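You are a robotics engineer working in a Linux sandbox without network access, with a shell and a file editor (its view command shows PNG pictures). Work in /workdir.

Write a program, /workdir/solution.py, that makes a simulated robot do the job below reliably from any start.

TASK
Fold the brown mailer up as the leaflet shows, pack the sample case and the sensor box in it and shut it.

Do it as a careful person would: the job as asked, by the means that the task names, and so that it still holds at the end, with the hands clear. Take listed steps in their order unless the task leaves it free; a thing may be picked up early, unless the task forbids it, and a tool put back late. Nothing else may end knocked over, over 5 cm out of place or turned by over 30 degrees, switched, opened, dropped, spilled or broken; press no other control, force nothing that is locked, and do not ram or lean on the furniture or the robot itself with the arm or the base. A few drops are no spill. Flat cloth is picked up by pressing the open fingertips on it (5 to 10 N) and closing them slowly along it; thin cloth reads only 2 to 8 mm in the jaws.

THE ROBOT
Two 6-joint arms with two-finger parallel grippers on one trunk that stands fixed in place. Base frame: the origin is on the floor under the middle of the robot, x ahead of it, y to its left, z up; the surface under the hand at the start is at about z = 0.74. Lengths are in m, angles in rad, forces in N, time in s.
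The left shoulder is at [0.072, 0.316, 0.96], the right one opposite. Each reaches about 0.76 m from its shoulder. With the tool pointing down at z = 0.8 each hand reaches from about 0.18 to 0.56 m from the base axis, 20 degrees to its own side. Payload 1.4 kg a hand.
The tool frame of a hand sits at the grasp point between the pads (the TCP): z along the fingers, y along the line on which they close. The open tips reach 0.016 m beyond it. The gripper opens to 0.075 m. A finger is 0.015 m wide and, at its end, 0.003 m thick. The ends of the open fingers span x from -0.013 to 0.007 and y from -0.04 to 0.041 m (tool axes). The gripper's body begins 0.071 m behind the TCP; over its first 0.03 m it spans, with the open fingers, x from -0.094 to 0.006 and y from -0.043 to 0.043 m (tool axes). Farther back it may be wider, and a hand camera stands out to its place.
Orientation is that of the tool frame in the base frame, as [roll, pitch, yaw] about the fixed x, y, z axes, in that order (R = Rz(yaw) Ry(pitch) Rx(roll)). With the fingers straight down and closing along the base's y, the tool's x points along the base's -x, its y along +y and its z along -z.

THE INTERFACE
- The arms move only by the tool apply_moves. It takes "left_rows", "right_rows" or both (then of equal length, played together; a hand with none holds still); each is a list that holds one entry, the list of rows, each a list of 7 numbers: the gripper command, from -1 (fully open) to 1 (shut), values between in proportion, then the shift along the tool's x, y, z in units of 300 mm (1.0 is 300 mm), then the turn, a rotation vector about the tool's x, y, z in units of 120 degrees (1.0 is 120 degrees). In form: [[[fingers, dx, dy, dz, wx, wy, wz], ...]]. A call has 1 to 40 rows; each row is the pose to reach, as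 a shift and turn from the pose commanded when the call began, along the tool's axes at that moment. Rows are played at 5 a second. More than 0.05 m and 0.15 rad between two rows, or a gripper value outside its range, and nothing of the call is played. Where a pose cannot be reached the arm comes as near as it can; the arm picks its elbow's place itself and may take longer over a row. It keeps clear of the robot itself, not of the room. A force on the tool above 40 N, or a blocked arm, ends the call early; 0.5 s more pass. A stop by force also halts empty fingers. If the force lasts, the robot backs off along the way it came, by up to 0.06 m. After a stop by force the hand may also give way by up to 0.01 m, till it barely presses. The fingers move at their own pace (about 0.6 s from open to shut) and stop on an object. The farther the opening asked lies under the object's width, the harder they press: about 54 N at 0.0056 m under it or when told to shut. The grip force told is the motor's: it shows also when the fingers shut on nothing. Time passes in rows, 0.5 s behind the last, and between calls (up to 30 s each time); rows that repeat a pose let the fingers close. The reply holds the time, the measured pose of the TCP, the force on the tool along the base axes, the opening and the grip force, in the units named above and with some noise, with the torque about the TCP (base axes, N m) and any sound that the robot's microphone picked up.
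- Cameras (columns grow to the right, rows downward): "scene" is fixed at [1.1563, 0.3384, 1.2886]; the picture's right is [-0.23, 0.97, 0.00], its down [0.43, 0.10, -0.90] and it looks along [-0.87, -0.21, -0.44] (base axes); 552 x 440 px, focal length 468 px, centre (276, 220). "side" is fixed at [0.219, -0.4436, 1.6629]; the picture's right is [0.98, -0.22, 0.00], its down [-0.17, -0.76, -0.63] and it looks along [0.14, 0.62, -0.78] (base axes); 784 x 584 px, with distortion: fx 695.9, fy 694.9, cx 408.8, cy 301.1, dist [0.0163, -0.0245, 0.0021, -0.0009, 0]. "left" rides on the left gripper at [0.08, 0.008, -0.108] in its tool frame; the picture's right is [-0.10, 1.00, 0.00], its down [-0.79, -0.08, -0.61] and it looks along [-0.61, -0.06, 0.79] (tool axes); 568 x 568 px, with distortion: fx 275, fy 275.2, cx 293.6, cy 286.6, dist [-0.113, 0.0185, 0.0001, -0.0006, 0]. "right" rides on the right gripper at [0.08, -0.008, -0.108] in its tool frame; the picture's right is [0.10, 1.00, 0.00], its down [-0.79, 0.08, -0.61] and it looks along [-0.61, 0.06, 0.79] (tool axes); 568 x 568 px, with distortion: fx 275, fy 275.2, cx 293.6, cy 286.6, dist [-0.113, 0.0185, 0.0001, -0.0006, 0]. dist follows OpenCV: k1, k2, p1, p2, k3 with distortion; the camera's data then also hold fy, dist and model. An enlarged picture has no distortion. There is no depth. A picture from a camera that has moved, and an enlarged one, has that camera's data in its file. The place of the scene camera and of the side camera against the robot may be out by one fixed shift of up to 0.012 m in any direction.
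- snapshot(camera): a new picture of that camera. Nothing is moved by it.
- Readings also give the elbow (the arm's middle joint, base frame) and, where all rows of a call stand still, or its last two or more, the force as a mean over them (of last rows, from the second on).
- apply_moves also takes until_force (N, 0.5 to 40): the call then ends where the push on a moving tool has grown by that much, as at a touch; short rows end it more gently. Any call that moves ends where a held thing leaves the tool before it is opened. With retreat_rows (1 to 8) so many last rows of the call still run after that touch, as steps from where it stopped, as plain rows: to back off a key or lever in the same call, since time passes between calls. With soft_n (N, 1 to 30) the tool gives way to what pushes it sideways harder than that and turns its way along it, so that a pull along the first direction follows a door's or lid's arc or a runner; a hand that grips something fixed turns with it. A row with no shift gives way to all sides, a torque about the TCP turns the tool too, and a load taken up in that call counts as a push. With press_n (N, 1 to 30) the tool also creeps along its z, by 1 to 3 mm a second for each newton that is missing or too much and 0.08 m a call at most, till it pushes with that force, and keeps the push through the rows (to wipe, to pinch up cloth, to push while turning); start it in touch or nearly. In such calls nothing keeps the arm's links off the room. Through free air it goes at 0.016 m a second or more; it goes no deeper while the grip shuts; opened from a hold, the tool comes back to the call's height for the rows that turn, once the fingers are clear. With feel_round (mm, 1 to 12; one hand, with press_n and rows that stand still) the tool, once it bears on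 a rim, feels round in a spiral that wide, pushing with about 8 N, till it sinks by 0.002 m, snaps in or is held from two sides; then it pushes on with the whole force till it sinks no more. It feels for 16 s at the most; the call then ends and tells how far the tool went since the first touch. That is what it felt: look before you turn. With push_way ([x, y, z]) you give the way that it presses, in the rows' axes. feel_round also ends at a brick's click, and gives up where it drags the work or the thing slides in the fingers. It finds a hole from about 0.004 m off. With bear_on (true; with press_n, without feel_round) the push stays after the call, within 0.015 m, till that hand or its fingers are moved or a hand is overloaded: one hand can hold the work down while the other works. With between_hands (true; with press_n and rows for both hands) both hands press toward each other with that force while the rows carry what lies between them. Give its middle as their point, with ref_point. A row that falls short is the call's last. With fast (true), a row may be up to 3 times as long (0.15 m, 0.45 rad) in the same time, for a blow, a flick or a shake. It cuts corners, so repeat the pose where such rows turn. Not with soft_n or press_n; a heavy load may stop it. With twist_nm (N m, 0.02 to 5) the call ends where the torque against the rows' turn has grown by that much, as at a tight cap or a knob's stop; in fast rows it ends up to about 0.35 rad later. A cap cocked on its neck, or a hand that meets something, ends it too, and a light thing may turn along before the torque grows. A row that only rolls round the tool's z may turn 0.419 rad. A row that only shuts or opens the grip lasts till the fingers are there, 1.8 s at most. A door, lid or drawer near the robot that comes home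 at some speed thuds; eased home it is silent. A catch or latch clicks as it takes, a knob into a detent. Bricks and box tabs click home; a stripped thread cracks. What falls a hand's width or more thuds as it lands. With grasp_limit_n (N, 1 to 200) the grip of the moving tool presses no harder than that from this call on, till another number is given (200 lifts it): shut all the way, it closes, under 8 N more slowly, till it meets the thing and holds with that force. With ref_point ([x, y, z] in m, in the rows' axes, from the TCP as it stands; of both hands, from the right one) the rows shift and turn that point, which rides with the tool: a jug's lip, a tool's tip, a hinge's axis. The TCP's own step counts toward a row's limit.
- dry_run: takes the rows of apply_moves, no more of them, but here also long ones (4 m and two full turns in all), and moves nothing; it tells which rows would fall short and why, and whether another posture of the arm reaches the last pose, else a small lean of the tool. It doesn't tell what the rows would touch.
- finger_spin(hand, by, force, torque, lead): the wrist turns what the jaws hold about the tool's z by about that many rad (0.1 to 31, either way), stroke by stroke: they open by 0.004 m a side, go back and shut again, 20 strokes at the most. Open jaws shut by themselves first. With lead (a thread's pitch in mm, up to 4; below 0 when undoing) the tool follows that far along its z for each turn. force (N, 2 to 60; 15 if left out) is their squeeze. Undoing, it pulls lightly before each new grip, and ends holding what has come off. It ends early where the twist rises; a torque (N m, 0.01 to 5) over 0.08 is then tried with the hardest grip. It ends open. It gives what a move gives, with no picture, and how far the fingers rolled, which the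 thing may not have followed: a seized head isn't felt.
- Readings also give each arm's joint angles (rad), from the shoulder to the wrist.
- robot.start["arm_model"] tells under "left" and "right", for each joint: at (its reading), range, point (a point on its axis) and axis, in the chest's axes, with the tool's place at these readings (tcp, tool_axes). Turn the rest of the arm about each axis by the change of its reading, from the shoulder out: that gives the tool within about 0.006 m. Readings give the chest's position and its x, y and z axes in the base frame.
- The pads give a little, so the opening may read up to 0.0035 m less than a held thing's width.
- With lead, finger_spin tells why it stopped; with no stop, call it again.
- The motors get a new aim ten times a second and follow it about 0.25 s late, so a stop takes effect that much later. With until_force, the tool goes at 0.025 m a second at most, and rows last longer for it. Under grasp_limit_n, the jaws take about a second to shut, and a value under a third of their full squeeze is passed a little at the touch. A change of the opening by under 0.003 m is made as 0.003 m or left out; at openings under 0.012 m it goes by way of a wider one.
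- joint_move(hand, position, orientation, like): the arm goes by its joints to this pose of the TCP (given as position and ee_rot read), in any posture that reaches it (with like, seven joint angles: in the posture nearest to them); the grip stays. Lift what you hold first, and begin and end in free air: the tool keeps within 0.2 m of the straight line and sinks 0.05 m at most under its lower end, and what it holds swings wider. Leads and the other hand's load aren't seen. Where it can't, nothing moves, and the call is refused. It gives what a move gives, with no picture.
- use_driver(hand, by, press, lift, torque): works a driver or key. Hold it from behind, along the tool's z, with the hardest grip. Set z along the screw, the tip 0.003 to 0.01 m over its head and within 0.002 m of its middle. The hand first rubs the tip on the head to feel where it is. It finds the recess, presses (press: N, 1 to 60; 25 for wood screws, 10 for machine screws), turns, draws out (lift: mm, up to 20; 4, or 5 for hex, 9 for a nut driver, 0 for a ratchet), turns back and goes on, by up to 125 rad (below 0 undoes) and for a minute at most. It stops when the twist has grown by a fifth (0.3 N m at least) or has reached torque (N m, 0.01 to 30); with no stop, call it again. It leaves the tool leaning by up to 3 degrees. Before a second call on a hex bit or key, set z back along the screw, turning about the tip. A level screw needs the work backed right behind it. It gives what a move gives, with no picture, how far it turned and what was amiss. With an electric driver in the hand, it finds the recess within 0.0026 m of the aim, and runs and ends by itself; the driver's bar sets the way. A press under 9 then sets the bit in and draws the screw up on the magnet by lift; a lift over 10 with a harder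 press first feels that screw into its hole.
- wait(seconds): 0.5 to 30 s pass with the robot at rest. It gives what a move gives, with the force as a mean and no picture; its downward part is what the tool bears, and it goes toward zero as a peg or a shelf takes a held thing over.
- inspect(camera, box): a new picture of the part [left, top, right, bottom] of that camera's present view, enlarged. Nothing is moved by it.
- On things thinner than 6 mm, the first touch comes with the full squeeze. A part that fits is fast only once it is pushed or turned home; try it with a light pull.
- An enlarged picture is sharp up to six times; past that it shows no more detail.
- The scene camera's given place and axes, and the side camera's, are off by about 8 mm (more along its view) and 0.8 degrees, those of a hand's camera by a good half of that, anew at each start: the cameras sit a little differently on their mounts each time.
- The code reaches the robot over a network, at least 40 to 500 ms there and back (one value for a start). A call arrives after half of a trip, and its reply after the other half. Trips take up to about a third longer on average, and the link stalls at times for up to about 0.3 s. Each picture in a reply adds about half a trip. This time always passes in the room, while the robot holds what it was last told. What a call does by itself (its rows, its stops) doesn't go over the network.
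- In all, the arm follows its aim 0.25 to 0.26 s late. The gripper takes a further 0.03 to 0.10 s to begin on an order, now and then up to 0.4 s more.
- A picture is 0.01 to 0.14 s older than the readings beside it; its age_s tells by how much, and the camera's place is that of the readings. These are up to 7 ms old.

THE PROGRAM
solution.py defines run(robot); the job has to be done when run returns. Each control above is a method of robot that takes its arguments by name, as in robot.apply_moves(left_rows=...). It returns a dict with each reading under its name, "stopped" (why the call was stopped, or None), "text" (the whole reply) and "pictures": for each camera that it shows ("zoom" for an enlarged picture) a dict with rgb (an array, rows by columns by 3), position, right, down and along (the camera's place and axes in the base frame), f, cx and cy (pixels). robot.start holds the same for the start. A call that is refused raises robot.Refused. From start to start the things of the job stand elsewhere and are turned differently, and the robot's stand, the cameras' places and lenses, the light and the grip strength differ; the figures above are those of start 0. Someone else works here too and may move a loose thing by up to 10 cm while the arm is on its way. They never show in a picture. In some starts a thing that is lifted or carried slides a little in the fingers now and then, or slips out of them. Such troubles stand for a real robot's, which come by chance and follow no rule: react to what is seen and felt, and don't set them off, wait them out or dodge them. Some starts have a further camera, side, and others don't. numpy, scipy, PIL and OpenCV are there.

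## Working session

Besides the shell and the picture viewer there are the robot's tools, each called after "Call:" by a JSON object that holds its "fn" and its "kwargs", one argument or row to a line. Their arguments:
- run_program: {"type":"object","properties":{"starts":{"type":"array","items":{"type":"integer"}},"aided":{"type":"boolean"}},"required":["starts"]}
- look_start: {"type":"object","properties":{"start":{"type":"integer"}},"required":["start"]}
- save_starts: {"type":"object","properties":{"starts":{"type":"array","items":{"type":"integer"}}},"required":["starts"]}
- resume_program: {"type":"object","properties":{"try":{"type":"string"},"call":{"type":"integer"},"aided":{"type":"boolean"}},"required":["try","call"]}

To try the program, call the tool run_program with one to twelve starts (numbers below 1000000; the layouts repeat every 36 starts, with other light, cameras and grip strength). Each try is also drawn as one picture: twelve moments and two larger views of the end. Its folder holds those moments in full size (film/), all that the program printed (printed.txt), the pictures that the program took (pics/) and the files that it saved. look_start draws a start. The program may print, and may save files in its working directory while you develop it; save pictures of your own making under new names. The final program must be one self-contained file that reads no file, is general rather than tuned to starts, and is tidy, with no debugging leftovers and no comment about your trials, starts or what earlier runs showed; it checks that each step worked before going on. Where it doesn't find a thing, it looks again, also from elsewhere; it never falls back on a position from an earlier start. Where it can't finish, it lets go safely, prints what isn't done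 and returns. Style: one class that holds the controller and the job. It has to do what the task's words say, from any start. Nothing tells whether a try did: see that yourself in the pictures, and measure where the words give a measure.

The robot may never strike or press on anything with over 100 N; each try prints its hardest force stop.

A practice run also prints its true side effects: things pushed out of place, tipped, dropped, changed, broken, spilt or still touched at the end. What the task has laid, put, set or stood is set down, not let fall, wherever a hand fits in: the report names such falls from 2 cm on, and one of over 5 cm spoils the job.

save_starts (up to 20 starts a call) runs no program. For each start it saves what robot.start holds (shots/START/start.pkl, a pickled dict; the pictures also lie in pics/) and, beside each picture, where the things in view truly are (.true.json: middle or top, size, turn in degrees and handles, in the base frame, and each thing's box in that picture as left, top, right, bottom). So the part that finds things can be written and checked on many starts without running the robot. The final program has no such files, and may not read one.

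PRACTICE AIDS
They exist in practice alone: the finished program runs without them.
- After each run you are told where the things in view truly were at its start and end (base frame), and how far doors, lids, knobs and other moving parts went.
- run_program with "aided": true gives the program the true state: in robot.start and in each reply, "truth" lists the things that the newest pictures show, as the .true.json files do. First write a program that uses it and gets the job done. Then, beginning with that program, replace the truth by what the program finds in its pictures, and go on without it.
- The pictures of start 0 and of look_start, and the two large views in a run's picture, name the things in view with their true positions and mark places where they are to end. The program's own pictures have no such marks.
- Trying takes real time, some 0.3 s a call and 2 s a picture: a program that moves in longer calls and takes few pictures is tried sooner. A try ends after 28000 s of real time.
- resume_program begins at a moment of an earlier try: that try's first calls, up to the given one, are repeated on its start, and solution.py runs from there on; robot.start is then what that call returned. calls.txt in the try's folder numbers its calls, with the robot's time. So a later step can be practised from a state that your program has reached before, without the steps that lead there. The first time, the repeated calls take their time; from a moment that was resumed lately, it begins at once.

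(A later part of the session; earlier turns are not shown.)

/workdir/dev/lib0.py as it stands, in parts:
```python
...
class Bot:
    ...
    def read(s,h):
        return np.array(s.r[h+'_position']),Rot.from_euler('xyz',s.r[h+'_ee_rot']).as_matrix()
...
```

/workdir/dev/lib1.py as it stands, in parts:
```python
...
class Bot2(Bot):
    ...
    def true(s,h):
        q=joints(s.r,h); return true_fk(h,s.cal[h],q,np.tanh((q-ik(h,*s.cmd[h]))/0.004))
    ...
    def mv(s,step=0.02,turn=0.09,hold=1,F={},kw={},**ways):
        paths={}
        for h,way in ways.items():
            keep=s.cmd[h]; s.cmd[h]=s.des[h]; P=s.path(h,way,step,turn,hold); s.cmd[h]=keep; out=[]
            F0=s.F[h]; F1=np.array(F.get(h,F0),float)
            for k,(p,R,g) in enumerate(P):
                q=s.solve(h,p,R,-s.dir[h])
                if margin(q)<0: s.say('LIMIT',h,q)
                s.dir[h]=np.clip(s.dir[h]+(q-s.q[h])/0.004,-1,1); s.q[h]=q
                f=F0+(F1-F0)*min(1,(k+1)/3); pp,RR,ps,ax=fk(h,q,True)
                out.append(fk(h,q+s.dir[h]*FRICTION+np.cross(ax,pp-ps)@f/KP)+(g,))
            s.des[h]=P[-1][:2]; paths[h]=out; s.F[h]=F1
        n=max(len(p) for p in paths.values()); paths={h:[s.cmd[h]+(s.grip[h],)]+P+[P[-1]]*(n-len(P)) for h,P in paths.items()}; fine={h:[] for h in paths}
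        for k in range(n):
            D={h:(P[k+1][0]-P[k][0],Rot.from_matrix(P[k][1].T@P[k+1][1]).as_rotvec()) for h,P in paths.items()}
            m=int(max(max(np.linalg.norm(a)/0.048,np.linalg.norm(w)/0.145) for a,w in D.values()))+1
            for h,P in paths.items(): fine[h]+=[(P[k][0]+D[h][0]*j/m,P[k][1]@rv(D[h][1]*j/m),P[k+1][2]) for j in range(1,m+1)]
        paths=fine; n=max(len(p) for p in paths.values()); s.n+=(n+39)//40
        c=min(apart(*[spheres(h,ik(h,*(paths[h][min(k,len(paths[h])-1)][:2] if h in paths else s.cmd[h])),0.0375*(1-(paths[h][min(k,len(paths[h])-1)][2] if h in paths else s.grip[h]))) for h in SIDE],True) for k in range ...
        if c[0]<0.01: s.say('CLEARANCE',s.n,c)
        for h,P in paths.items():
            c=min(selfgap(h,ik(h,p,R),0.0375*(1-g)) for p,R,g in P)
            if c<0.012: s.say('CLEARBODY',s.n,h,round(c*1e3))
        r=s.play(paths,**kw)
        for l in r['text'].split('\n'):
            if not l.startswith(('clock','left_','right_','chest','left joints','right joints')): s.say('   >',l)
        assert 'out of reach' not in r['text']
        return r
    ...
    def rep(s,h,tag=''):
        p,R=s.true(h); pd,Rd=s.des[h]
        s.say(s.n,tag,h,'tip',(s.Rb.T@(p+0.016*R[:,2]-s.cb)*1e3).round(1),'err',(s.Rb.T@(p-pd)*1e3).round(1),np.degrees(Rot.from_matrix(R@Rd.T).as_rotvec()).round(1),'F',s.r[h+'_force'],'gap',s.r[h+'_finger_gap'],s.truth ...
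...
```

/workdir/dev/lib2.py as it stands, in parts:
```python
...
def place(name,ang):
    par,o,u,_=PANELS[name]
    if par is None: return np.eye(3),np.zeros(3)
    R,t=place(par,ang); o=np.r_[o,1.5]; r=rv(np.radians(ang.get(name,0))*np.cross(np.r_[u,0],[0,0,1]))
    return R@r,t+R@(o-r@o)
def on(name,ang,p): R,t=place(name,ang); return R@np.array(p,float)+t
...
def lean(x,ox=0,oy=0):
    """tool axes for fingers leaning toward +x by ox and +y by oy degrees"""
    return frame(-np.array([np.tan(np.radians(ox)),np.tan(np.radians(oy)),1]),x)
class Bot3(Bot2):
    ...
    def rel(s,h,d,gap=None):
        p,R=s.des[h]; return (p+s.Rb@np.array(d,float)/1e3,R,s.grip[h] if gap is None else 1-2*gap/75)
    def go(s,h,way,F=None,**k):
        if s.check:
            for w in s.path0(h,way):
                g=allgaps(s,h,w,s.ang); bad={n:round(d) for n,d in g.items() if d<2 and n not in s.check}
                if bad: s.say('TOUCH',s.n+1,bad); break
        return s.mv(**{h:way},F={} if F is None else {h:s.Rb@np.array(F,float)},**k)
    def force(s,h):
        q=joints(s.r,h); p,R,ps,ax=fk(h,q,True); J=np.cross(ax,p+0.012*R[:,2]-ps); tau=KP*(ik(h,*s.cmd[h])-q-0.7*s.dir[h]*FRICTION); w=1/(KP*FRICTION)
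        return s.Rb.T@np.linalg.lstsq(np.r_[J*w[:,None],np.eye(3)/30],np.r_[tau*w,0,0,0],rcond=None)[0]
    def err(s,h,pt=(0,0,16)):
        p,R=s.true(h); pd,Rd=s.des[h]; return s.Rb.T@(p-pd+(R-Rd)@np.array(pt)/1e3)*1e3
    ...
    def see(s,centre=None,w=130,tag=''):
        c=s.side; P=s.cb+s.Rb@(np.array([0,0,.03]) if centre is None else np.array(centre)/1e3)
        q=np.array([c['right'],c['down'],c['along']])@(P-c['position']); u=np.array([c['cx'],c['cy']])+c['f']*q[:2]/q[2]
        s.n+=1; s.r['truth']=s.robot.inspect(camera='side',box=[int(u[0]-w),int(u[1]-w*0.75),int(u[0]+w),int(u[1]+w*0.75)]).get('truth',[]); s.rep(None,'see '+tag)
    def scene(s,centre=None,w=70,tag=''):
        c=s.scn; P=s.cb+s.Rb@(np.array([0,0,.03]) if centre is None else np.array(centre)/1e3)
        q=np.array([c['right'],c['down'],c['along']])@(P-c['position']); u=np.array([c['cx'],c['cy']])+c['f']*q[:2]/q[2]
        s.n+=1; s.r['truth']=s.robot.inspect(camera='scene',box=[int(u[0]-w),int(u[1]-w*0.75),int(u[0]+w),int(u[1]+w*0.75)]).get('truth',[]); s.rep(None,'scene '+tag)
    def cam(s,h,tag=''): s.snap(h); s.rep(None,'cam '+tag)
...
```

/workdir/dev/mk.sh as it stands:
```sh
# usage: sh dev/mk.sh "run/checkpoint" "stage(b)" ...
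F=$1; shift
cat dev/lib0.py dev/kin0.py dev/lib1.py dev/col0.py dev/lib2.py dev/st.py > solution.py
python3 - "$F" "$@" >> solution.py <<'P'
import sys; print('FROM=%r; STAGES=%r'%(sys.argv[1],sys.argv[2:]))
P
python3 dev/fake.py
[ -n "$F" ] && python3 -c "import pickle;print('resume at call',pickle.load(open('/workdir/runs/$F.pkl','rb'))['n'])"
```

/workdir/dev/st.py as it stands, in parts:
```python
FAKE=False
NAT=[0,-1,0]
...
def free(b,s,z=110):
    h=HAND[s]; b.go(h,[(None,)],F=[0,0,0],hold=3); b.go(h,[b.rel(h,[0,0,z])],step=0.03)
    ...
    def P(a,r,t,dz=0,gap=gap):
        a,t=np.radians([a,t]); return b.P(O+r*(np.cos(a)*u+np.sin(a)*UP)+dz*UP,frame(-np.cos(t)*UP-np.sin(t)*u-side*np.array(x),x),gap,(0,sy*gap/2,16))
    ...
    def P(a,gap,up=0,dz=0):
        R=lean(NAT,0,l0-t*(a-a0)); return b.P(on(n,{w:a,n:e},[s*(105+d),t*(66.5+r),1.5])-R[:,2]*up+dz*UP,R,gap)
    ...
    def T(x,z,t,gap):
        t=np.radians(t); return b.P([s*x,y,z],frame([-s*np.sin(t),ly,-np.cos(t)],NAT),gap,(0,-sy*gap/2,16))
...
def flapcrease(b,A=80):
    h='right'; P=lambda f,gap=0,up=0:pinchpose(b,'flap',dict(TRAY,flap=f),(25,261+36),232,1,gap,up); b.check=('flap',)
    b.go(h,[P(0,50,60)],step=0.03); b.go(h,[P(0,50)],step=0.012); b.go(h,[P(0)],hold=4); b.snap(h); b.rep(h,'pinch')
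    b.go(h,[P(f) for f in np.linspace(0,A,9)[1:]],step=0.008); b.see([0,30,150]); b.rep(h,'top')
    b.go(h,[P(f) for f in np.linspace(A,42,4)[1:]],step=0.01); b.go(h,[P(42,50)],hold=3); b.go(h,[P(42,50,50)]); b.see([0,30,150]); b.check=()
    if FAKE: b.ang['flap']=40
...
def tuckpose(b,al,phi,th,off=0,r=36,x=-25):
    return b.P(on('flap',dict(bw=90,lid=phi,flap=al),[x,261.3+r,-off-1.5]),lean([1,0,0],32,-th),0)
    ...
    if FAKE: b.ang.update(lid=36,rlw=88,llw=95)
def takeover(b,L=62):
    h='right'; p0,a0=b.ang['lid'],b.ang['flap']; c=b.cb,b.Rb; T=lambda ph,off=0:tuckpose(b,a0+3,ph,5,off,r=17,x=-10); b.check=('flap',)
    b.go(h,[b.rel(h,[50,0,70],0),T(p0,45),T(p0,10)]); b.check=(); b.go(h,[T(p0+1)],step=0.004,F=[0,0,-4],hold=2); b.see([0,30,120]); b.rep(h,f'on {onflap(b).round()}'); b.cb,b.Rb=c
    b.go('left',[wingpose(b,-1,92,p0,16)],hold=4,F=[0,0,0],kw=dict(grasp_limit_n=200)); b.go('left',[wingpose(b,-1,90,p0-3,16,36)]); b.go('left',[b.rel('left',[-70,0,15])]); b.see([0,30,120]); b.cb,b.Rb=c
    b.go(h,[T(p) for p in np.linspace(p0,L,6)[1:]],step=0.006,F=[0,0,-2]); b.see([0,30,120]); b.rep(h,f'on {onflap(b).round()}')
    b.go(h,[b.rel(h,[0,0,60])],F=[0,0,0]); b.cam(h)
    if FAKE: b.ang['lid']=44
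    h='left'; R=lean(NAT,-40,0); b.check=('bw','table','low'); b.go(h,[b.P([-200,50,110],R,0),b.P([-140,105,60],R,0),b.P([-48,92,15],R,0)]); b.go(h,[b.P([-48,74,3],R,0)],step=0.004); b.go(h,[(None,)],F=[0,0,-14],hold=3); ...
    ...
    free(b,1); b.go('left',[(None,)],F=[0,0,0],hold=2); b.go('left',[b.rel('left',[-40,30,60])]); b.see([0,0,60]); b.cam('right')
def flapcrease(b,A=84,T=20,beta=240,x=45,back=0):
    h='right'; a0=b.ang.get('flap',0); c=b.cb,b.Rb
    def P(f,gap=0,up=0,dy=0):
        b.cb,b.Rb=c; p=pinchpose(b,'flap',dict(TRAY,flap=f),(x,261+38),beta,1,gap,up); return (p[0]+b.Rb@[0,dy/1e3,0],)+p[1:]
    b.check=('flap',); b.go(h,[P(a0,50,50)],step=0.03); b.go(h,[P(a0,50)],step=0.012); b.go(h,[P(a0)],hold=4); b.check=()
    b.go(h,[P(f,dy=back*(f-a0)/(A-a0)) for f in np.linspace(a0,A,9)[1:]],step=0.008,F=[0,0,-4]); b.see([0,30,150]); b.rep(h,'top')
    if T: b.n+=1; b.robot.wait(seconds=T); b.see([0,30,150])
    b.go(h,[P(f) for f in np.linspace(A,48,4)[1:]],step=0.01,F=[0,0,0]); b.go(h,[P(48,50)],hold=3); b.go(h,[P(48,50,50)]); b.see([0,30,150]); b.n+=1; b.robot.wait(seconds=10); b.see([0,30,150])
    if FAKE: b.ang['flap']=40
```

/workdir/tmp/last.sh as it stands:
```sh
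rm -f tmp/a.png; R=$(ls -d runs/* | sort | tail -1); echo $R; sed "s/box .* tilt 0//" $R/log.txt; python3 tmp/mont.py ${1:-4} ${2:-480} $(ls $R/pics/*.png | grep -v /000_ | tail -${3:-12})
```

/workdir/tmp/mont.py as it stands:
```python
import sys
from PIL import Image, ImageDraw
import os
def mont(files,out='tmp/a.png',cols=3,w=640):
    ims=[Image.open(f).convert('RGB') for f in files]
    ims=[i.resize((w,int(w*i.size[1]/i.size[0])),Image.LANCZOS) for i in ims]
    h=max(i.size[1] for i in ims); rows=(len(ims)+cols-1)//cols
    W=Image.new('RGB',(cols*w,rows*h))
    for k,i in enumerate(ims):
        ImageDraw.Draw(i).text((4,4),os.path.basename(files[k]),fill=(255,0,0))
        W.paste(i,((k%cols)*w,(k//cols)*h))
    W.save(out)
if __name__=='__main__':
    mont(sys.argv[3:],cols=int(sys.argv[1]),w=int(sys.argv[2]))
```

Call:
{"fn": "resume_program", "kwargs": {
  "try": "055_start14",
  "call": 344,
  "aided": true
}}

```text
start 14: the program ran to its end; ended at 772 s after 43 calls; force stops 0; side effects: mailer flap is still touched; picture: runs/057_start14/film.png
truly, at the start (base frame, m): brown mailer middle [0.366, 0.078, 0.741], turned -94.0 degrees; sample case middle [0.484, 0.337, 0.749], turned -36.0 degrees; brown mailer inside top [0.37, 0.078, 0.743], turned -94.0 degrees; sensor box middle [0.458, -0.275, 0.75], turned -55.0 degrees; brown mailer right wall top middle [0.352, -0.098, 0.741], turned to 0.0 degrees (shut 90.0, open 0.0); brown mailer right outer wall middle [0.355, -0.062, 0.741], turned to 0.0 degrees (shut 90.0, open 0.0); brown mailer right inner wall middle [0.349, -0.133, 0.741], turned to 0.0 degrees (shut 90.0, open 0.0); brown mailer right front ear middle [0.258, -0.049, 0.741], turned to -0.0 degrees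 (shut 90.0, open 0.0); brown mailer right back ear middle [0.453, -0.063, 0.741], turned to 0.0 degrees (shut 90.0, open 0.0); brown mailer front wall middle [0.267, 0.086, 0.741], turned to 0.0 degrees (shut 90.0, open 0.0); brown mailer back wall middle [0.465, 0.071, 0.741], turned to -0.0 degrees (shut 90.0, open 0.0); brown mailer right lid wing middle [0.554, -0.058, 0.741], turned to 0.0 degrees (shut 90.0, open 0.0); brown mailer left inner wall middle [0.382, 0.29, 0.741], turned to 0.0 degrees (shut 90.0, open 0.0); brown mailer lid middle [0.562, 0.063, 0.741], turned to -0.0 degrees (shut 90.0, open 0.0); brown mailer left front ear middle [0.278, 0.22, 0.741], turned to -0.0 degrees (shut 90.0, open 0.0); brown mailer left wall top middle [0.379, 0.255, 0.741], turned to 0.0 degrees (shut 90.0, open 0.0)
truly, at the end (base frame, m): brown mailer middle [0.41, -0.003, 0.741], turned -83.0 degrees; sample case middle [0.382, 0.002, 0.752], turned -86.0 degrees; brown mailer inside top [0.414, -0.002, 0.743], turned -83.0 degrees; sensor box middle [0.445, -0.007, 0.753], turned 94.0 degrees; brown mailer tuck flap middle [0.409, -0.003, 0.94], turned to 49.8 degrees (shut 90.0, open 0.0); brown mailer left lid wing middle [0.424, 0.112, 0.863], turned to 52.1 degrees (shut 90.0, open 0.0); brown mailer lid middle [0.456, 0.003, 0.868], turned to 19.3 degrees (shut 90.0, open 0.0); brown mailer left wall top middle [0.397, 0.102, 0.806], turned to 93.1 degrees (shut 90.0, open 0.0); brown mailer back wall middle [0.476, 0.005, 0.774], turned to 89.3 degrees (shut 90.0, open 0.0); brown mailer left inner wall middle [0.398, 0.098, 0.774], turned to 86.3 degrees (shut 90.0, open 0.0); brown mailer left outer wall middle [0.397, 0.105, 0.774], turned to 89.6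 degrees (shut 90.0, open 0.0); brown mailer left front ear middle [0.361, 0.097, 0.773], turned to 89.6 degrees (shut 90.0, open 0.0); brown mailer front wall middle [0.343, -0.011, 0.774], turned to 89.1 degrees (shut 90.0, open 0.0); brown mailer right lid wing middle [0.451, -0.111, 0.863], turned to 52.5 degrees (shut 90.0, open 0.0); brown mailer right wall top middle [0.422, -0.107, 0.806], turned to 93.6 degrees (shut 90.0, open 0.0); brown mailer right inner wall middle [0.422, -0.103, 0.774], turned to 85.8 degrees (shut 90.0, open 0.0)
truly, parts that move: brown mailer right wall top turns from 90 (shut) to 0 (open) degrees: 0 at the start, 0 to 93.7 on the way, 93.6 at the end; brown mailer right outer wall turns from 90 (shut) to 0 (open) degrees: 0 at the start, 0 to 89.6 on the way, 89.6 at the end; brown mailer right inner wall turns from 90 (shut) to 0 (open) degrees: 0 at the start, 0 to 85.8 on the way, 85.8 at the end; brown mailer right front ear turns from 90 (shut) to 0 (open) degrees: -0 at the start, -0 to 89.6 on the way, 89.6 at the end; brown mailer right back ear turns from 90 (shut) to 0 (open) degrees: 0 at the start, 0 to 89.6 on the way, 89.6 at the end; brown mailer front wall turns from 90 (shut) to 0 (open) degrees: 0 at the start, 0 to 89.5 on the way, 89.1 at the end; brown mailer back wall turns from 90 (shut) to 0 (open) degrees: -0 at the start, -0 to 91.2 on the way, 89.3 at the end; brown mailer right lid wing turns from 90 (shut) to 0 (open) degrees: 0 at the start, 0 to 88.4 on the way, 52.5 at the end
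```

```bash
cd /workdir; sh tmp/last.sh 5 280 15
```

```text
runs/057_start14
== takeover(b)
347 see    flap=57
347 on [-6. 19. -0.] r err [ 4  0 -2] F [-1.1  0.3 -4.5]  
351 see    llw=84
353 see    rlw=88 lid=62 llw=88
353 on [-6. 18. -3.] r err [ 4  0 -1] F [-1.4  0.4 -3.2]  
355 cam    rlw=87 lid=36 llw=87 flap=50
TOUCH 357 {'base': 2, 'lid': 2}
TOUCH 358 {'base': 2, 'lid': 2}
359 see    
359 stop l err [-2  4 -2] F [  0.6  -0.5 -13.5]  
CHECKPOINT takeover 359
== tuck(b)
361 cam    
361 on [-54.  45.  -5.] r err [ 2  0 -3] F [-0.6  0.2 -0.6]  
363 cam    lid=40 flap=65
363 65.0 38.4 FF [ 0.   0.7 -1.7] on [-52.  45.   0.] r err [ 4 -1 -4] F [-0.7  0.9 -1.3]  
365 cam   box [412.   1.] -89.0 lid=42 flap=75
365 78 41.4 FF [ 0.   2.1 -2.4] on [-51.  44.  -1.] r err [4 3 0] F [-0.6  1.3 -1.1]  
367 cam    lid=45 flap=101
367 95 43.4 FF [ 0.   3.8 -3.1] on [-50.  42.  -3.] r err [ 5  1 -5] F [-0.8  2.9 -2.1]  
369 cam   box [416.  -1.] -87.0 lid=42 flap=117
369 110 44.4 FF [ 0.   4.9 -3.6] on [-48.  57.  -3.] r err [ 11   2 -11] F [ 0.2  2.7 -0.5]  
371 cam    rlw=79 lid=25 llw=80 flap=67
371 120 56 FF [ 0.   5.8 -2.6] on [-45.  42.  84.] r err [11 18  3] F [-0.2  0.5 -0.1]  
373 cam    flap=74
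373 120 62 FF [ 0.   6.1 -2. ] on [-47.  51.  85.] r err [ 8 23  9] F [ 0.4 -0.9  1. ]  
375 cam    flap=81
375 120 68 FF [ 0.   6.3 -1.4] on [-47.  60.  86.] r err [ 8 27 13] F [-0.8  0.1 -0.2]  
377 see    flap=65
381 see   box [412.  -4.] -84.0 llw=52
381 pressed r err [ 21 -19 -34] F [ 0.9 -1.7 -1.7]  
386 see   box [410.  -3.] -83.0 rlw=52 lid=19 flap=50
387 cam    
CHECKPOINT tuck 387
```

View /workdir/tmp/a.png

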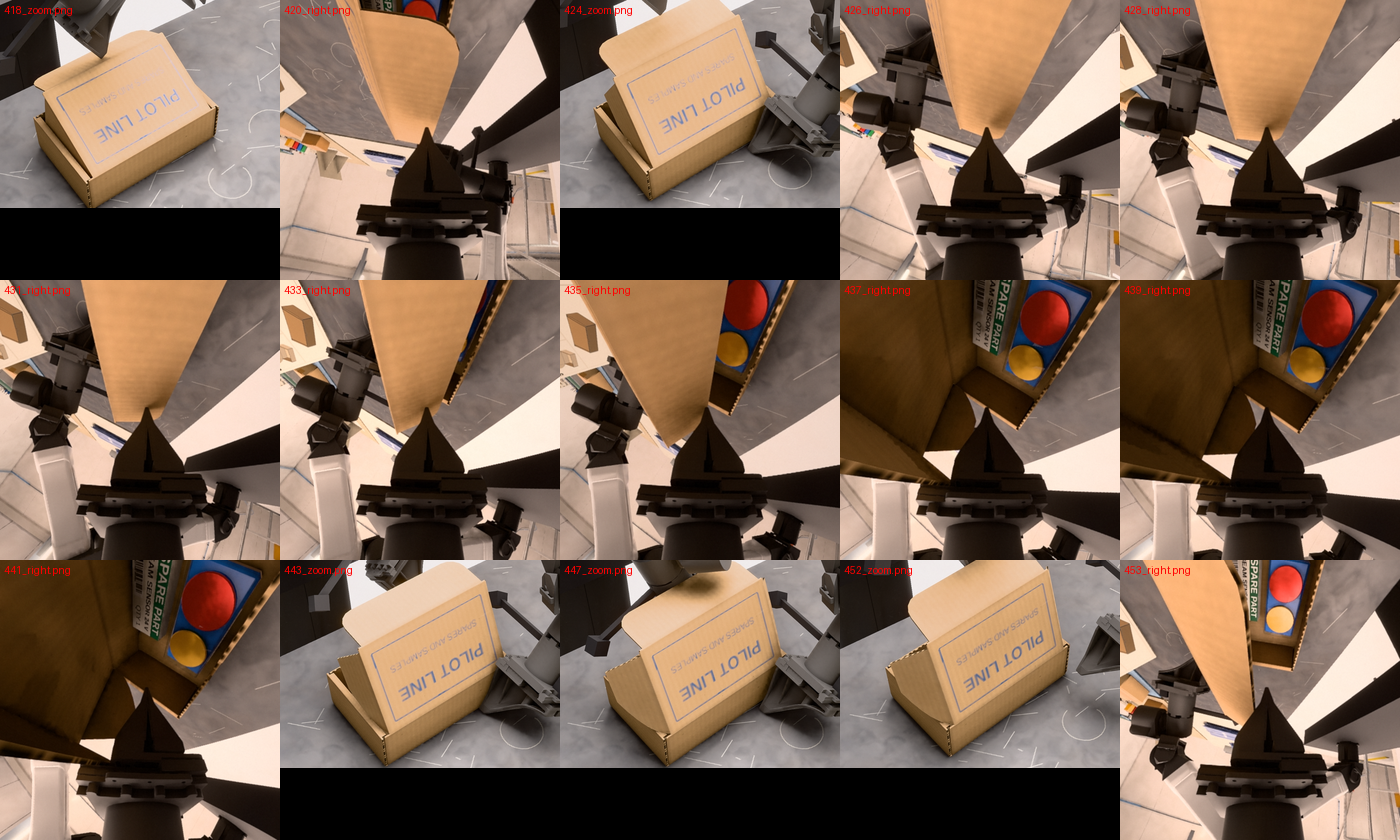

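```bash
cd /workdir; python3 - <<'E'
s=open('dev/st.py').read()
i=s.index("    if FAKE: b.ang['lid']=44"); j=s.index('def flapcrease(b,A=84')
s=s[:i].replace('def takeover(b,L=62)','def takeover(b,L=72)')+'''    if FAKE: b.ang['lid']=50
def onflap(b,h='right'):
    p,R=b.true(h); Rf,t=place('flap',dict(bw=90,lid=b.ang['lid'],flap=b.ang['flap'])); return Rf.T@(b.Rb.T@(p+0.016*R[:,2]-b.cb)*1e3-t)-[0,261.3,0]
def tuck(b,x=-5,u=80):
    a0,p0=b.ang['flap'],b.ang['lid']; Rl=lean(NAT,-30,0); Lp=lambda ph,off=0,u=u:b.P(on('lid',dict(bw=90,lid=ph),[x-15,131.4+u,-off-3]),Rl,0); T=lambda al,ph,th,r=42,off=0:tuckpose(b,al,ph,th,off,r,x)
    b.go('right',[T(a0,p0,15,off=40),T(a0,p0,15,off=6)],step=0.012); b.go('left',[b.P([-170,0,190],Rl,0),Lp(p0,45),Lp(p0,4)]); b.cam('right'); b.rep('left'); b.rep('right',f'on {onflap(b).round()}')
    for al,ph,th,r,f in[(a0+20,p0+3,20,42,1.5),(92,55,26,42,2.5),(110,57,30,42,3.5),(118,60,30,42,4),(118,66,30,38,4),(113,73,30,27,4)]:
        t=np.radians(ph+al-90); p=np.radians(ph)
        b.mv(left=[Lp(ph)],right=[T(al,ph,th,r)],step=0.004,hold=2,F=dict(right=b.Rb@[0,f*np.sin(t),-f*np.cos(t)],left=b.Rb@[0,-2.5*np.cos(p),-2.5*np.sin(p)]))
        b.cam('right'); b.rep('right',f'{al} {ph} on {onflap(b).round()} left {b.err("left").round()} {b.force("left").round(1)}')
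    b.go('right',[b.rel('right',[0,-30,0]),b.rel('right',[60,-40,50])],F=[0,0,0],step=0.012); b.see([0,0,80])
    b.go('left',[Lp(82),Lp(90)],step=0.004,F=[0,0,-12],hold=3); b.see([0,0,80]); b.rep('left','pressed'); free(b,-1); b.see([0,0,60]); b.cam('right'); b.scene([0,0,40],80)
'''+s[j:]
open('dev/st.py','w').write(s)
E
sed -i 's/if c\[0\]<0.01: s.say/if c[0]<(0.04 if min(c[1:])<15 else 0.01): s.say/' dev/lib1.py; sh dev/mk.sh 055_start14/wings "takeover(b)" "tuck(b)"
```

```text
== takeover(b)
== tuck(b)
CLEARANCE 369 ((0.00956496077224764), (47), (69))
CLEARANCE 371 ((0.002626970023900008), (47), (69))

resume at call 344
```

```bash
cd /workdir; sed -i 's/Rl=lean(NAT,-30,0)/Rl=lean([-0.5,-0.87,0],-30,0)/' dev/st.py; sh dev/mk.sh 055_start14/wings "takeover(b)" "tuck(b)"
```

```text
== takeover(b)
== tuck(b)

resume at call 344
```

Call:
{"fn": "resume_program", "kwargs": {
  "try": "055_start14",
  "call": 344,
  "aided": true
}}

```text
start 14: the program ran to its end; ended at 762 s after 35 calls; force stops 0; side effects: none; picture: runs/058_start14/film.png
truly, at the start (base frame, m): brown mailer middle [0.366, 0.078, 0.741], turned -94.0 degrees; sample case middle [0.484, 0.337, 0.749], turned -36.0 degrees; brown mailer inside top [0.37, 0.078, 0.743], turned -94.0 degrees; sensor box middle [0.458, -0.275, 0.75], turned -55.0 degrees; brown mailer right wall top middle [0.352, -0.098, 0.741], turned to 0.0 degrees (shut 90.0, open 0.0); brown mailer right outer wall middle [0.355, -0.062, 0.741], turned to 0.0 degrees (shut 90.0, open 0.0); brown mailer right inner wall middle [0.349, -0.133, 0.741], turned to 0.0 degrees (shut 90.0, open 0.0); brown mailer right front ear middle [0.258, -0.049, 0.741], turned to -0.0 degrees (shut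 90.0, open 0.0); brown mailer right back ear middle [0.453, -0.063, 0.741], turned to 0.0 degrees (shut 90.0, open 0.0); brown mailer front wall middle [0.267, 0.086, 0.741], turned to 0.0 degrees (shut 90.0, open 0.0); brown mailer back wall middle [0.465, 0.071, 0.741], turned to -0.0 degrees (shut 90.0, open 0.0); brown mailer right lid wing middle [0.554, -0.058, 0.741], turned to 0.0 degrees (shut 90.0, open 0.0); brown mailer left inner wall middle [0.382, 0.29, 0.741], turned to 0.0 degrees (shut 90.0, open 0.0); brown mailer lid middle [0.562, 0.063, 0.741], turned to -0.0 degrees (shut 90.0, open 0.0); brown mailer left front ear middle [0.278, 0.22, 0.741], turned to -0.0 degrees (shut 90.0, open 0.0); brown mailer left wall top middle [0.379, 0.255, 0.741], turned to 0.0 degrees (shut 90.0, open 0.0)
truly, at the end (base frame, m): brown mailer middle [0.522, 0.033, 0.741], turned -74.0 degrees; sample case middle [0.492, 0.033, 0.752], turned -75.0 degrees; brown mailer inside top [0.526, 0.034, 0.743], turned -74.0 degrees; sensor box middle [0.557, 0.036, 0.753], turned 105.0 degrees; brown mailer tuck flap middle [0.441, 0.009, 0.84], turned to 39.1 degrees (shut 90.0, open 0.0); brown mailer lid middle [0.526, 0.034, 0.828], turned to 69.4 degrees (shut 90.0, open 0.0); brown mailer front wall middle [0.459, 0.015, 0.774], turned to 90.4 degrees (shut 90.0, open 0.0); brown mailer right lid wing middle [0.544, -0.063, 0.806], turned to 88.6 degrees (shut 90.0, open 0.0); brown mailer right wall top middle [0.551, -0.068, 0.806], turned to 93.6 degrees (shut 90.0, open 0.0); brown mailer left lid wing middle [0.49, 0.125, 0.806], turned to 88.6 degrees (shut 90.0, open 0.0); brown mailer left wall top middle [0.493, 0.134, 0.806], turned to 93.0 degrees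 (shut 90.0, open 0.0); brown mailer right inner wall middle [0.55, -0.065, 0.774], turned to 85.7 degrees (shut 90.0, open 0.0); brown mailer right outer wall middle [0.552, -0.072, 0.774], turned to 89.6 degrees (shut 90.0, open 0.0); brown mailer back wall middle [0.586, 0.051, 0.774], turned to 91.2 degrees (shut 90.0, open 0.0); brown mailer left outer wall middle [0.493, 0.137, 0.774], turned to 89.6 degrees (shut 90.0, open 0.0); brown mailer left front ear middle [0.459, 0.124, 0.773], turned to 89.6 degrees (shut 90.0, open 0.0)
truly, parts that move: brown mailer right wall top turns from 90 (shut) to 0 (open) degrees: 0 at the start, 0 to 93.7 on the way, 93.6 at the end; brown mailer right outer wall turns from 90 (shut) to 0 (open) degrees: 0 at the start, 0 to 89.6 on the way, 89.6 at the end; brown mailer right inner wall turns from 90 (shut) to 0 (open) degrees: 0 at the start, 0 to 85.7 on the way, 85.7 at the end; brown mailer right front ear turns from 90 (shut) to 0 (open) degrees: -0 at the start, -0 to 89.6 on the way, 89.6 at the end; brown mailer right back ear turns from 90 (shut) to 0 (open) degrees: 0 at the start, 0 to 89.6 on the way, 89.6 at the end; brown mailer front wall turns from 90 (shut) to 0 (open) degrees: 0 at the start, 0 to 90.4 on the way, 90.4 at the end; brown mailer back wall turns from 90 (shut) to 0 (open) degrees: -0 at the start, -0 to 91.2 on the way, 91.2 at the end; brown mailer right lid wing turns from 90 (shut) to 0 (open) degrees: 0 at the start, 0 to 89 on the way, 88.6 at the end
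```

```bash
cd /workdir; sh tmp/last.sh 5 280 15
```

```text
runs/058_start14
== takeover(b)
347 see    flap=58
347 on [-6. 20.  0.] r err [ 4 -2 -3] F [-1.1  0.5 -4.2]  
351 see    llw=84
353 see    rlw=89 lid=71 llw=89
353 on [-3. 28. -3.] r err [ 6 -7 -7] F [-1.3  1.  -3.1]  
355 cam    lid=50 flap=50
CHECKPOINT takeover 355
== tuck(b)
358 cam    
358  l err [-1 -1 -3] F [ 0.6  0.3 -0.5]  
358 on [-5. 43. -5.] r err [ 0 -1 -3] F [-0.4  0.6 -0.7]  
360 cam   box [409.   2.] -88.0 lid=57 flap=62
360 70.0 52.6 on [ 1. 38. -1.] left [-2. -5. -6.] [-0.6 -0.9  0.3] r err [ 5 -4 -5] F [-1.4  2.1 -2.8]  
362 cam   box [421.   4.] -87.0 lid=64 flap=68
362 92 55 on [ 1. 35. -2.] left [-3. -4. -8.] [-0.3 -0.8  0.5] r err [ 5 -1 -5] F [-0.6  1.9 -0.7]  
364 cam   box [449.  12.] -81.0 lid=69 flap=64
364 110 57 on [-0. 32. -2.] left [-7. -3. -8.] [-0.  -0.6 -0. ] r err [ 7  3 -3] F [-0.2  2.4 -0.7]  
366 cam   box [484.  22.] -76.0 lid=71 flap=57
366 118 60 on [-6. 19. -2.] left [-4. -2. -6.] [-0.5 -0.7  0.2] r err [ 2 12  9] F [-0.5  2.3 -1.3]  
368 cam   box [517.  32.] -73.0 lid=76 flap=50
368 118 66 on [-8.  9. -3.] left [-2. -4. -7.] [-0.8 -0.4  0.2] r err [ 0 17 15] F [-0.3  2.3 -1.3]  
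370 cam   box [526.  35.] -73.0 lid=78
370 113 73 on [ -4. -18.   9.] left [ -3. -13.  -5.] [-0.3  1.2 -0.4] r err [ 1 24 21] F [-0.2  0.3 -0.2]  
372 see   box [522.  33.] -74.0 lid=80
374 see    lid=87 flap=36
374 pressed l err [ -7 -11   0] F [  2.9   0.8 -16.2]  
377 see    lid=69 flap=39
378 cam    
379 scene    
CHECKPOINT tuck 379
```

View /workdir/tmp/a.png

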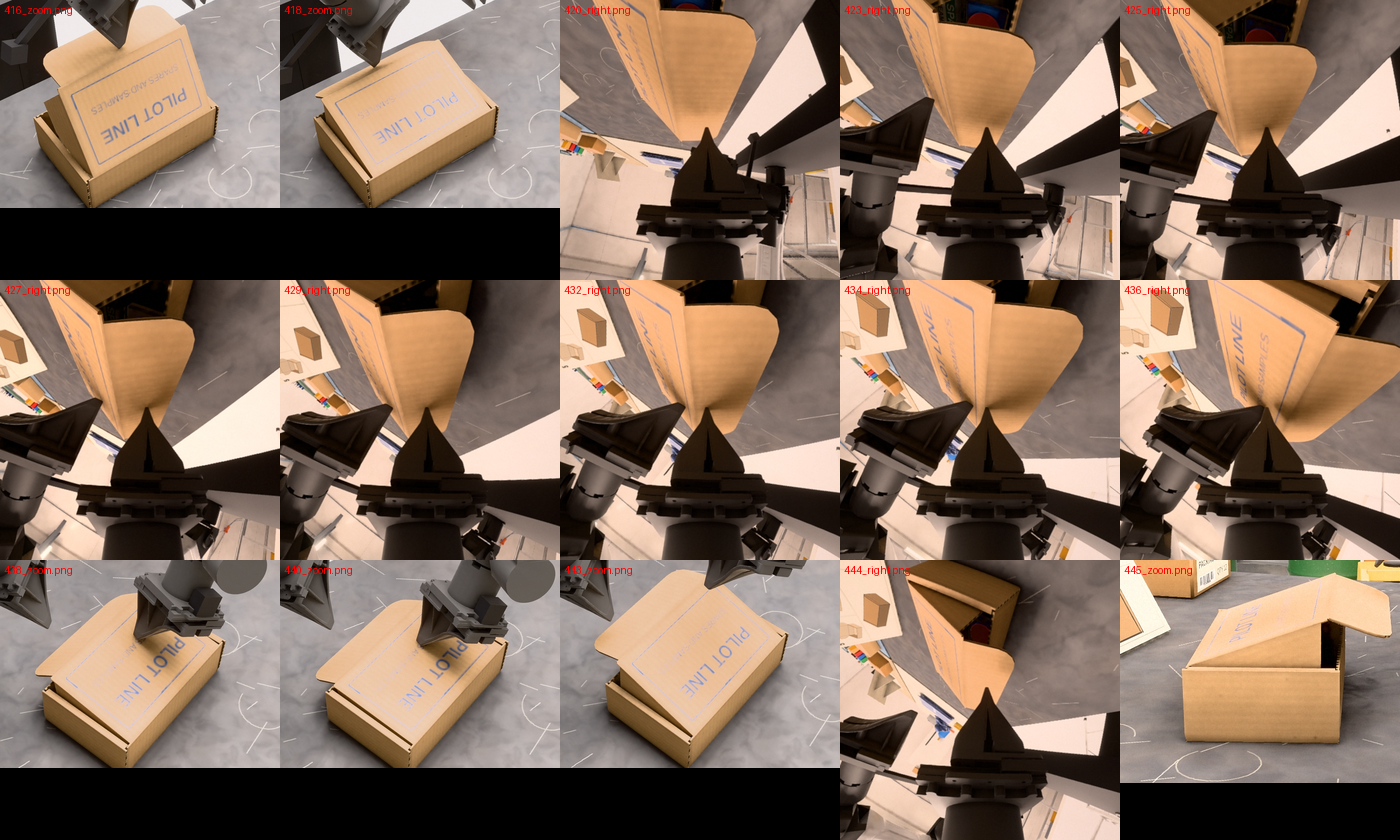

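```bash
cd /workdir; python3 - <<'E'
s=open('dev/st.py').read()
i=s.index('def tuck(b,x=-5'); j=s.index('def flapcrease(b,A=84')
s=s[:i].replace('def takeover(b,L=72)','def takeover(b,L=62)').replace("b.ang['lid']=50","b.ang['lid']=36")+'''def bend(b,r=40,x=-56):
    h='left'; R=lean(NAT,-40,0); b.go(h,[b.P([-200,50,110],R,0),b.P([-140,105,60],R,0),b.P([-48,92,15],R,0)]); b.go(h,[b.P([-48,74,3],R,0)],step=0.004); b.go(h,[(None,)],F=[0,0,-14],hold=3)
    h='right'; a0,p0=b.ang['flap'],b.ang['lid']; T=lambda al,ph,th,off=0:tuckpose(b,al,ph,th,off,r,x)
    b.go(h,[T(a0,p0,15,40),T(a0,p0,15,6)],step=0.012)
    for al,ph,th,f in[(a0+22,p0+4,18,1.5),(95,p0+7,24,2.5),(120,p0+4,26,3)]:
        t=np.radians(ph+al-90); b.go(h,[T(al,ph,th)],step=0.004,F=[0,f*np.sin(t),-f*np.cos(t)],hold=2); b.cam(h); b.rep(h,f'{al} {ph} on {onflap(b).round()}')
    b.go(h,[T(95,p0+6,24),T(70,p0+4,20),T(66,p0,20,20)],F=[0,0,0],step=0.008)
    h='left'; b.go(h,[(None,)],F=[0,0,0],hold=2); b.go(h,[b.P([-60,95,25],R,0),b.P([-140,105,70],R,0)]); b.cam('right')
    if FAKE: b.ang['flap']=66
def tuck(b,x=-5,u=65):
    a0,p0=b.ang['flap'],b.ang['lid']; c=b.cb,b.Rb; Rl=lean([-0.5,-0.87,0],-30,0); Lp=lambda ph,off=0,u=u:b.P(on('lid',dict(bw=90,lid=ph),[x-10,131.4+u,-off-3]),Rl,0); T=lambda al,ph,th,r=42,off=0:tuckpose(b,al,ph,th,off,r,x)
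    b.go('right',[T(a0,p0,20,off=20),T(a0,p0,20,off=4)],step=0.012); b.go('left',[b.P([-110,95,150],Rl,0),Lp(p0,35),Lp(p0,4)]); b.cam('right'); b.rep('left'); b.rep('right',f'on {onflap(b).round()}')
    for al,ph,th,r,f,g in[(92,p0+6,24,40,1.5,1),(116,p0+12,30,40,3,3),(120,58,30,40,3.5,4),(118,66,30,36,3.5,4),(113,73,30,27,3.5,4)]:
        t=np.radians(ph+al-90); p=np.radians(ph); b.cb,b.Rb=c
        b.mv(left=[Lp(ph)],right=[T(al,ph,th,r)],step=0.004,hold=2,F=dict(right=b.Rb@[0,f*np.sin(t),-f*np.cos(t)],left=b.Rb@[0,-g*np.cos(p),-g*np.sin(p)]))
        b.cam('right'); b.rep('right',f'{al} {ph} on {onflap(b).round()} left {b.err("left").round()} {b.force("left").round(1)}')
    b.go('right',[b.rel('right',[0,-30,0]),b.rel('right',[60,-40,50])],F=[0,0,0],step=0.012); b.see([0,0,80])
    b.go('left',[Lp(82),Lp(90)],step=0.004,F=[0,0,-12],hold=3); b.see([0,0,80]); b.rep('left','pressed'); free(b,-1); b.see([0,0,60]); b.cam('right'); b.scene([0,0,40],80)
'''+s[j:]
open('dev/st.py','w').write(s)
E
sh dev/mk.sh 055_start14/wings "takeover(b)" "bend(b)" "tuck(b)"
```

```text
== takeover(b)
== bend(b)
== tuck(b)

resume at call 344
```

Call:
{"fn": "resume_program", "kwargs": {
  "try": "055_start14",
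  "call": 344,
  "aided": true
}}

```text
start 14: the program ran to its end; ended at 781 s after 47 calls; force stops 0; side effects: none; picture: runs/059_start14/film.png
truly, at the start (base frame, m): brown mailer middle [0.366, 0.078, 0.741], turned -94.0 degrees; sample case middle [0.484, 0.337, 0.749], turned -36.0 degrees; brown mailer inside top [0.37, 0.078, 0.743], turned -94.0 degrees; sensor box middle [0.458, -0.275, 0.75], turned -55.0 degrees; brown mailer right wall top middle [0.352, -0.098, 0.741], turned to 0.0 degrees (shut 90.0, open 0.0); brown mailer right outer wall middle [0.355, -0.062, 0.741], turned to 0.0 degrees (shut 90.0, open 0.0); brown mailer right inner wall middle [0.349, -0.133, 0.741], turned to 0.0 degrees (shut 90.0, open 0.0); brown mailer right front ear middle [0.258, -0.049, 0.741], turned to -0.0 degrees (shut 90.0, open 0.0); brown mailer right back ear middle [0.453, -0.063, 0.741], turned to 0.0 degrees (shut 90.0, open 0.0); brown mailer front wall middle [0.267, 0.086, 0.741], turned to 0.0 degrees (shut 90.0, open 0.0); brown mailer back wall middle [0.465, 0.071, 0.741], turned to -0.0 degrees (shut 90.0, open 0.0); brown mailer right lid wing middle [0.554, -0.058, 0.741], turned to 0.0 degrees (shut 90.0, open 0.0); brown mailer left inner wall middle [0.382, 0.29, 0.741], turned to 0.0 degrees (shut 90.0, open 0.0); brown mailer lid middle [0.562, 0.063, 0.741], turned to -0.0 degrees (shut 90.0, open 0.0); brown mailer left front ear middle [0.278, 0.22, 0.741], turned to -0.0 degrees (shut 90.0, open 0.0); brown mailer left wall top middle [0.379, 0.255, 0.741], turned to 0.0 degrees (shut 90.0, open 0.0)
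truly, at the end (base frame, m): brown mailer middle [0.412, 0.002, 0.741], turned -86.0 degrees; brown mailer front wall middle [0.345, -0.002, 0.774], turned to 89.2 degrees (shut 90.0, open 0.0); brown mailer lid middle [0.412, 0.002, 0.804], turned to 90.9 degrees (shut 90.0, open 0.0); brown mailer tuck flap middle [0.348, -0.002, 0.773], turned to 88.8 degrees (shut 90.0, open 0.0); brown mailer right wall top middle [0.418, -0.103, 0.806], turned to 93.6 degrees (shut 90.0, open 0.0); brown mailer right front ear middle [0.381, -0.105, 0.773], turned to 89.6 degrees (shut 90.0, open 0.0); brown mailer right lid wing middle [0.418, -0.095, 0.78], turned to 89.1 degrees (shut 90.0, open 0.0); brown mailer left wall top middle [0.405, 0.107, 0.806], turned to 93.0 degrees (shut 90.0, open 0.0); brown mailer right inner wall middle [0.418, -0.099, 0.774], turned to 85.7 degrees (shut 90.0, open 0.0); brown mailer right outer wall middle [0.418, -0.106, 0.774], turned to 89.6 degrees (shut 90.0, open 0.0); brown mailer back wall middle [0.477, 0.006, 0.774], turned to 91.2 degrees (shut 90.0, open 0.0); brown mailer left lid wing middle [0.405, 0.1, 0.78], turned to 89.1 degrees (shut 90.0, open 0.0); brown mailer left inner wall middle [0.405, 0.104, 0.774], turned to 86.4 degrees (shut 90.0, open 0.0); brown mailer left outer wall middle [0.405, 0.111, 0.774], turned to 89.6 degrees (shut 90.0, open 0.0); brown mailer left front ear middle [0.368, 0.105, 0.773], turned to 89.6 degrees (shut 90.0, open 0.0); leaflet middle [0.843, 0.033, 0.873], turned -92.0 degrees
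truly, parts that move: brown mailer right wall top turns from 90 (shut) to 0 (open) degrees: 0 at the start, 0 to 93.7 on the way, 93.6 at the end; brown mailer right outer wall turns from 90 (shut) to 0 (open) degrees: 0 at the start, 0 to 89.6 on the way, 89.6 at the end; brown mailer right inner wall turns from 90 (shut) to 0 (open) degrees: 0 at the start, 0 to 85.7 on the way, 85.7 at the end; brown mailer right front ear turns from 90 (shut) to 0 (open) degrees: -0 at the start, -0 to 89.6 on the way, 89.6 at the end; brown mailer right back ear turns from 90 (shut) to 0 (open) degrees: 0 at the start, 0 to 89.6 on the way, 89.6 at the end; brown mailer front wall turns from 90 (shut) to 0 (open) degrees: 0 at the start, 0 to 89.5 on the way, 89.2 at the end; brown mailer back wall turns from 90 (shut) to 0 (open) degrees: -0 at the start, -0 to 91.2 on the way, 91.2 at the end; brown mailer right lid wing turns from 90 (shut) to 0 (open) degrees: 0 at the start, 0 to 89.1 on the way, 89.1 at the end
```

```bash
cd /workdir; sh tmp/last.sh 5 280 15
```

```text
runs/059_start14
== takeover(b)
347 see    flap=57
347 on [-5. 19. -1.] r err [ 4 -1 -2] F [-1.3  0.4 -4.8]  
351 see    llw=84
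353 see    rlw=88 lid=61 llw=88
353 on [-6. 19. -3.] r err [ 4 -1 -1] F [-1.2  0.3 -3. ]  
355 cam    rlw=87 lid=36 llw=87 flap=50
CHECKPOINT takeover 355
== bend(b)
361 cam    lid=42 flap=68
361 72.0 40.4 on [-52.  39.  -1.] r err [ 3 -2 -1] F [-1.1  1.3 -2. ]  
363 cam   box [412.   2.] -89.0 lid=48 flap=85
363 95 43.4 on [-50.  37.  -2.] r err [ 4 -4 -3] F [-1.4  3.  -2.4]  
365 cam   box [416.   0.] -87.0 lid=42 flap=116
365 120 40.4 on [-60.  40.  -3.] r err [-1 -4 -2] F [-0.1  4.  -1.2]  
369 cam    lid=40 flap=61
CHECKPOINT bend 369
== tuck(b)
372 cam   box [415.   0.] -87.0 
372  l err [-2  0 -3] F [ 1.   0.3 -1.1]  
372 on [-3. 41. -3.] r err [ 2  0 -2] F [-0.8  0.7 -1.3]  
374 cam    lid=46 flap=96
374 92 45.6 on [-4. 39. -4.] left [ 0.  3. -2.] [ 0.2 -0.9 -1. ] r err [1 0 0] F [-1.2  2.3 -2.7]  
376 cam   box [417.   0.] -87.0 lid=53 flap=114
376 116 51.6 on [-5. 43. -5.] left [-1.  1. -3.] [ 0.1 -2.1 -2.5] r err [ 0 -5 -4] F [-0.4  3.7 -0.4]  
378 cam    lid=58 flap=122
378 120 58 on [-5. 43. -5.] left [-1.  2. -1.] [ 0.6 -2.3 -4.1] r err [ 0 -1 -2] F [-0.1  3.   0.6]  
380 cam    lid=62
380 118 66 on [-5. 43. -5.] left [-0.  4.  3.] [ 0.8 -1.9 -4.8] r err [0 1 1] F [-0.4  2.9  0.6]  
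382 cam    lid=66 flap=116
382 113 73 on [-5. 44. -5.] left [-0.  6.  7.] [ 1.4 -1.4 -6. ] r err [ 0  2 -1] F [0.2 2.1 2. ]  
384 see    flap=103
386 see   box [412.   2.] -86.0 lid=91 flap=89
386 pressed l err [-4 -2 -5] F [  1.    0.2 -11.6]  
389 see    
390 cam    
391 scene    
CHECKPOINT tuck 391
```

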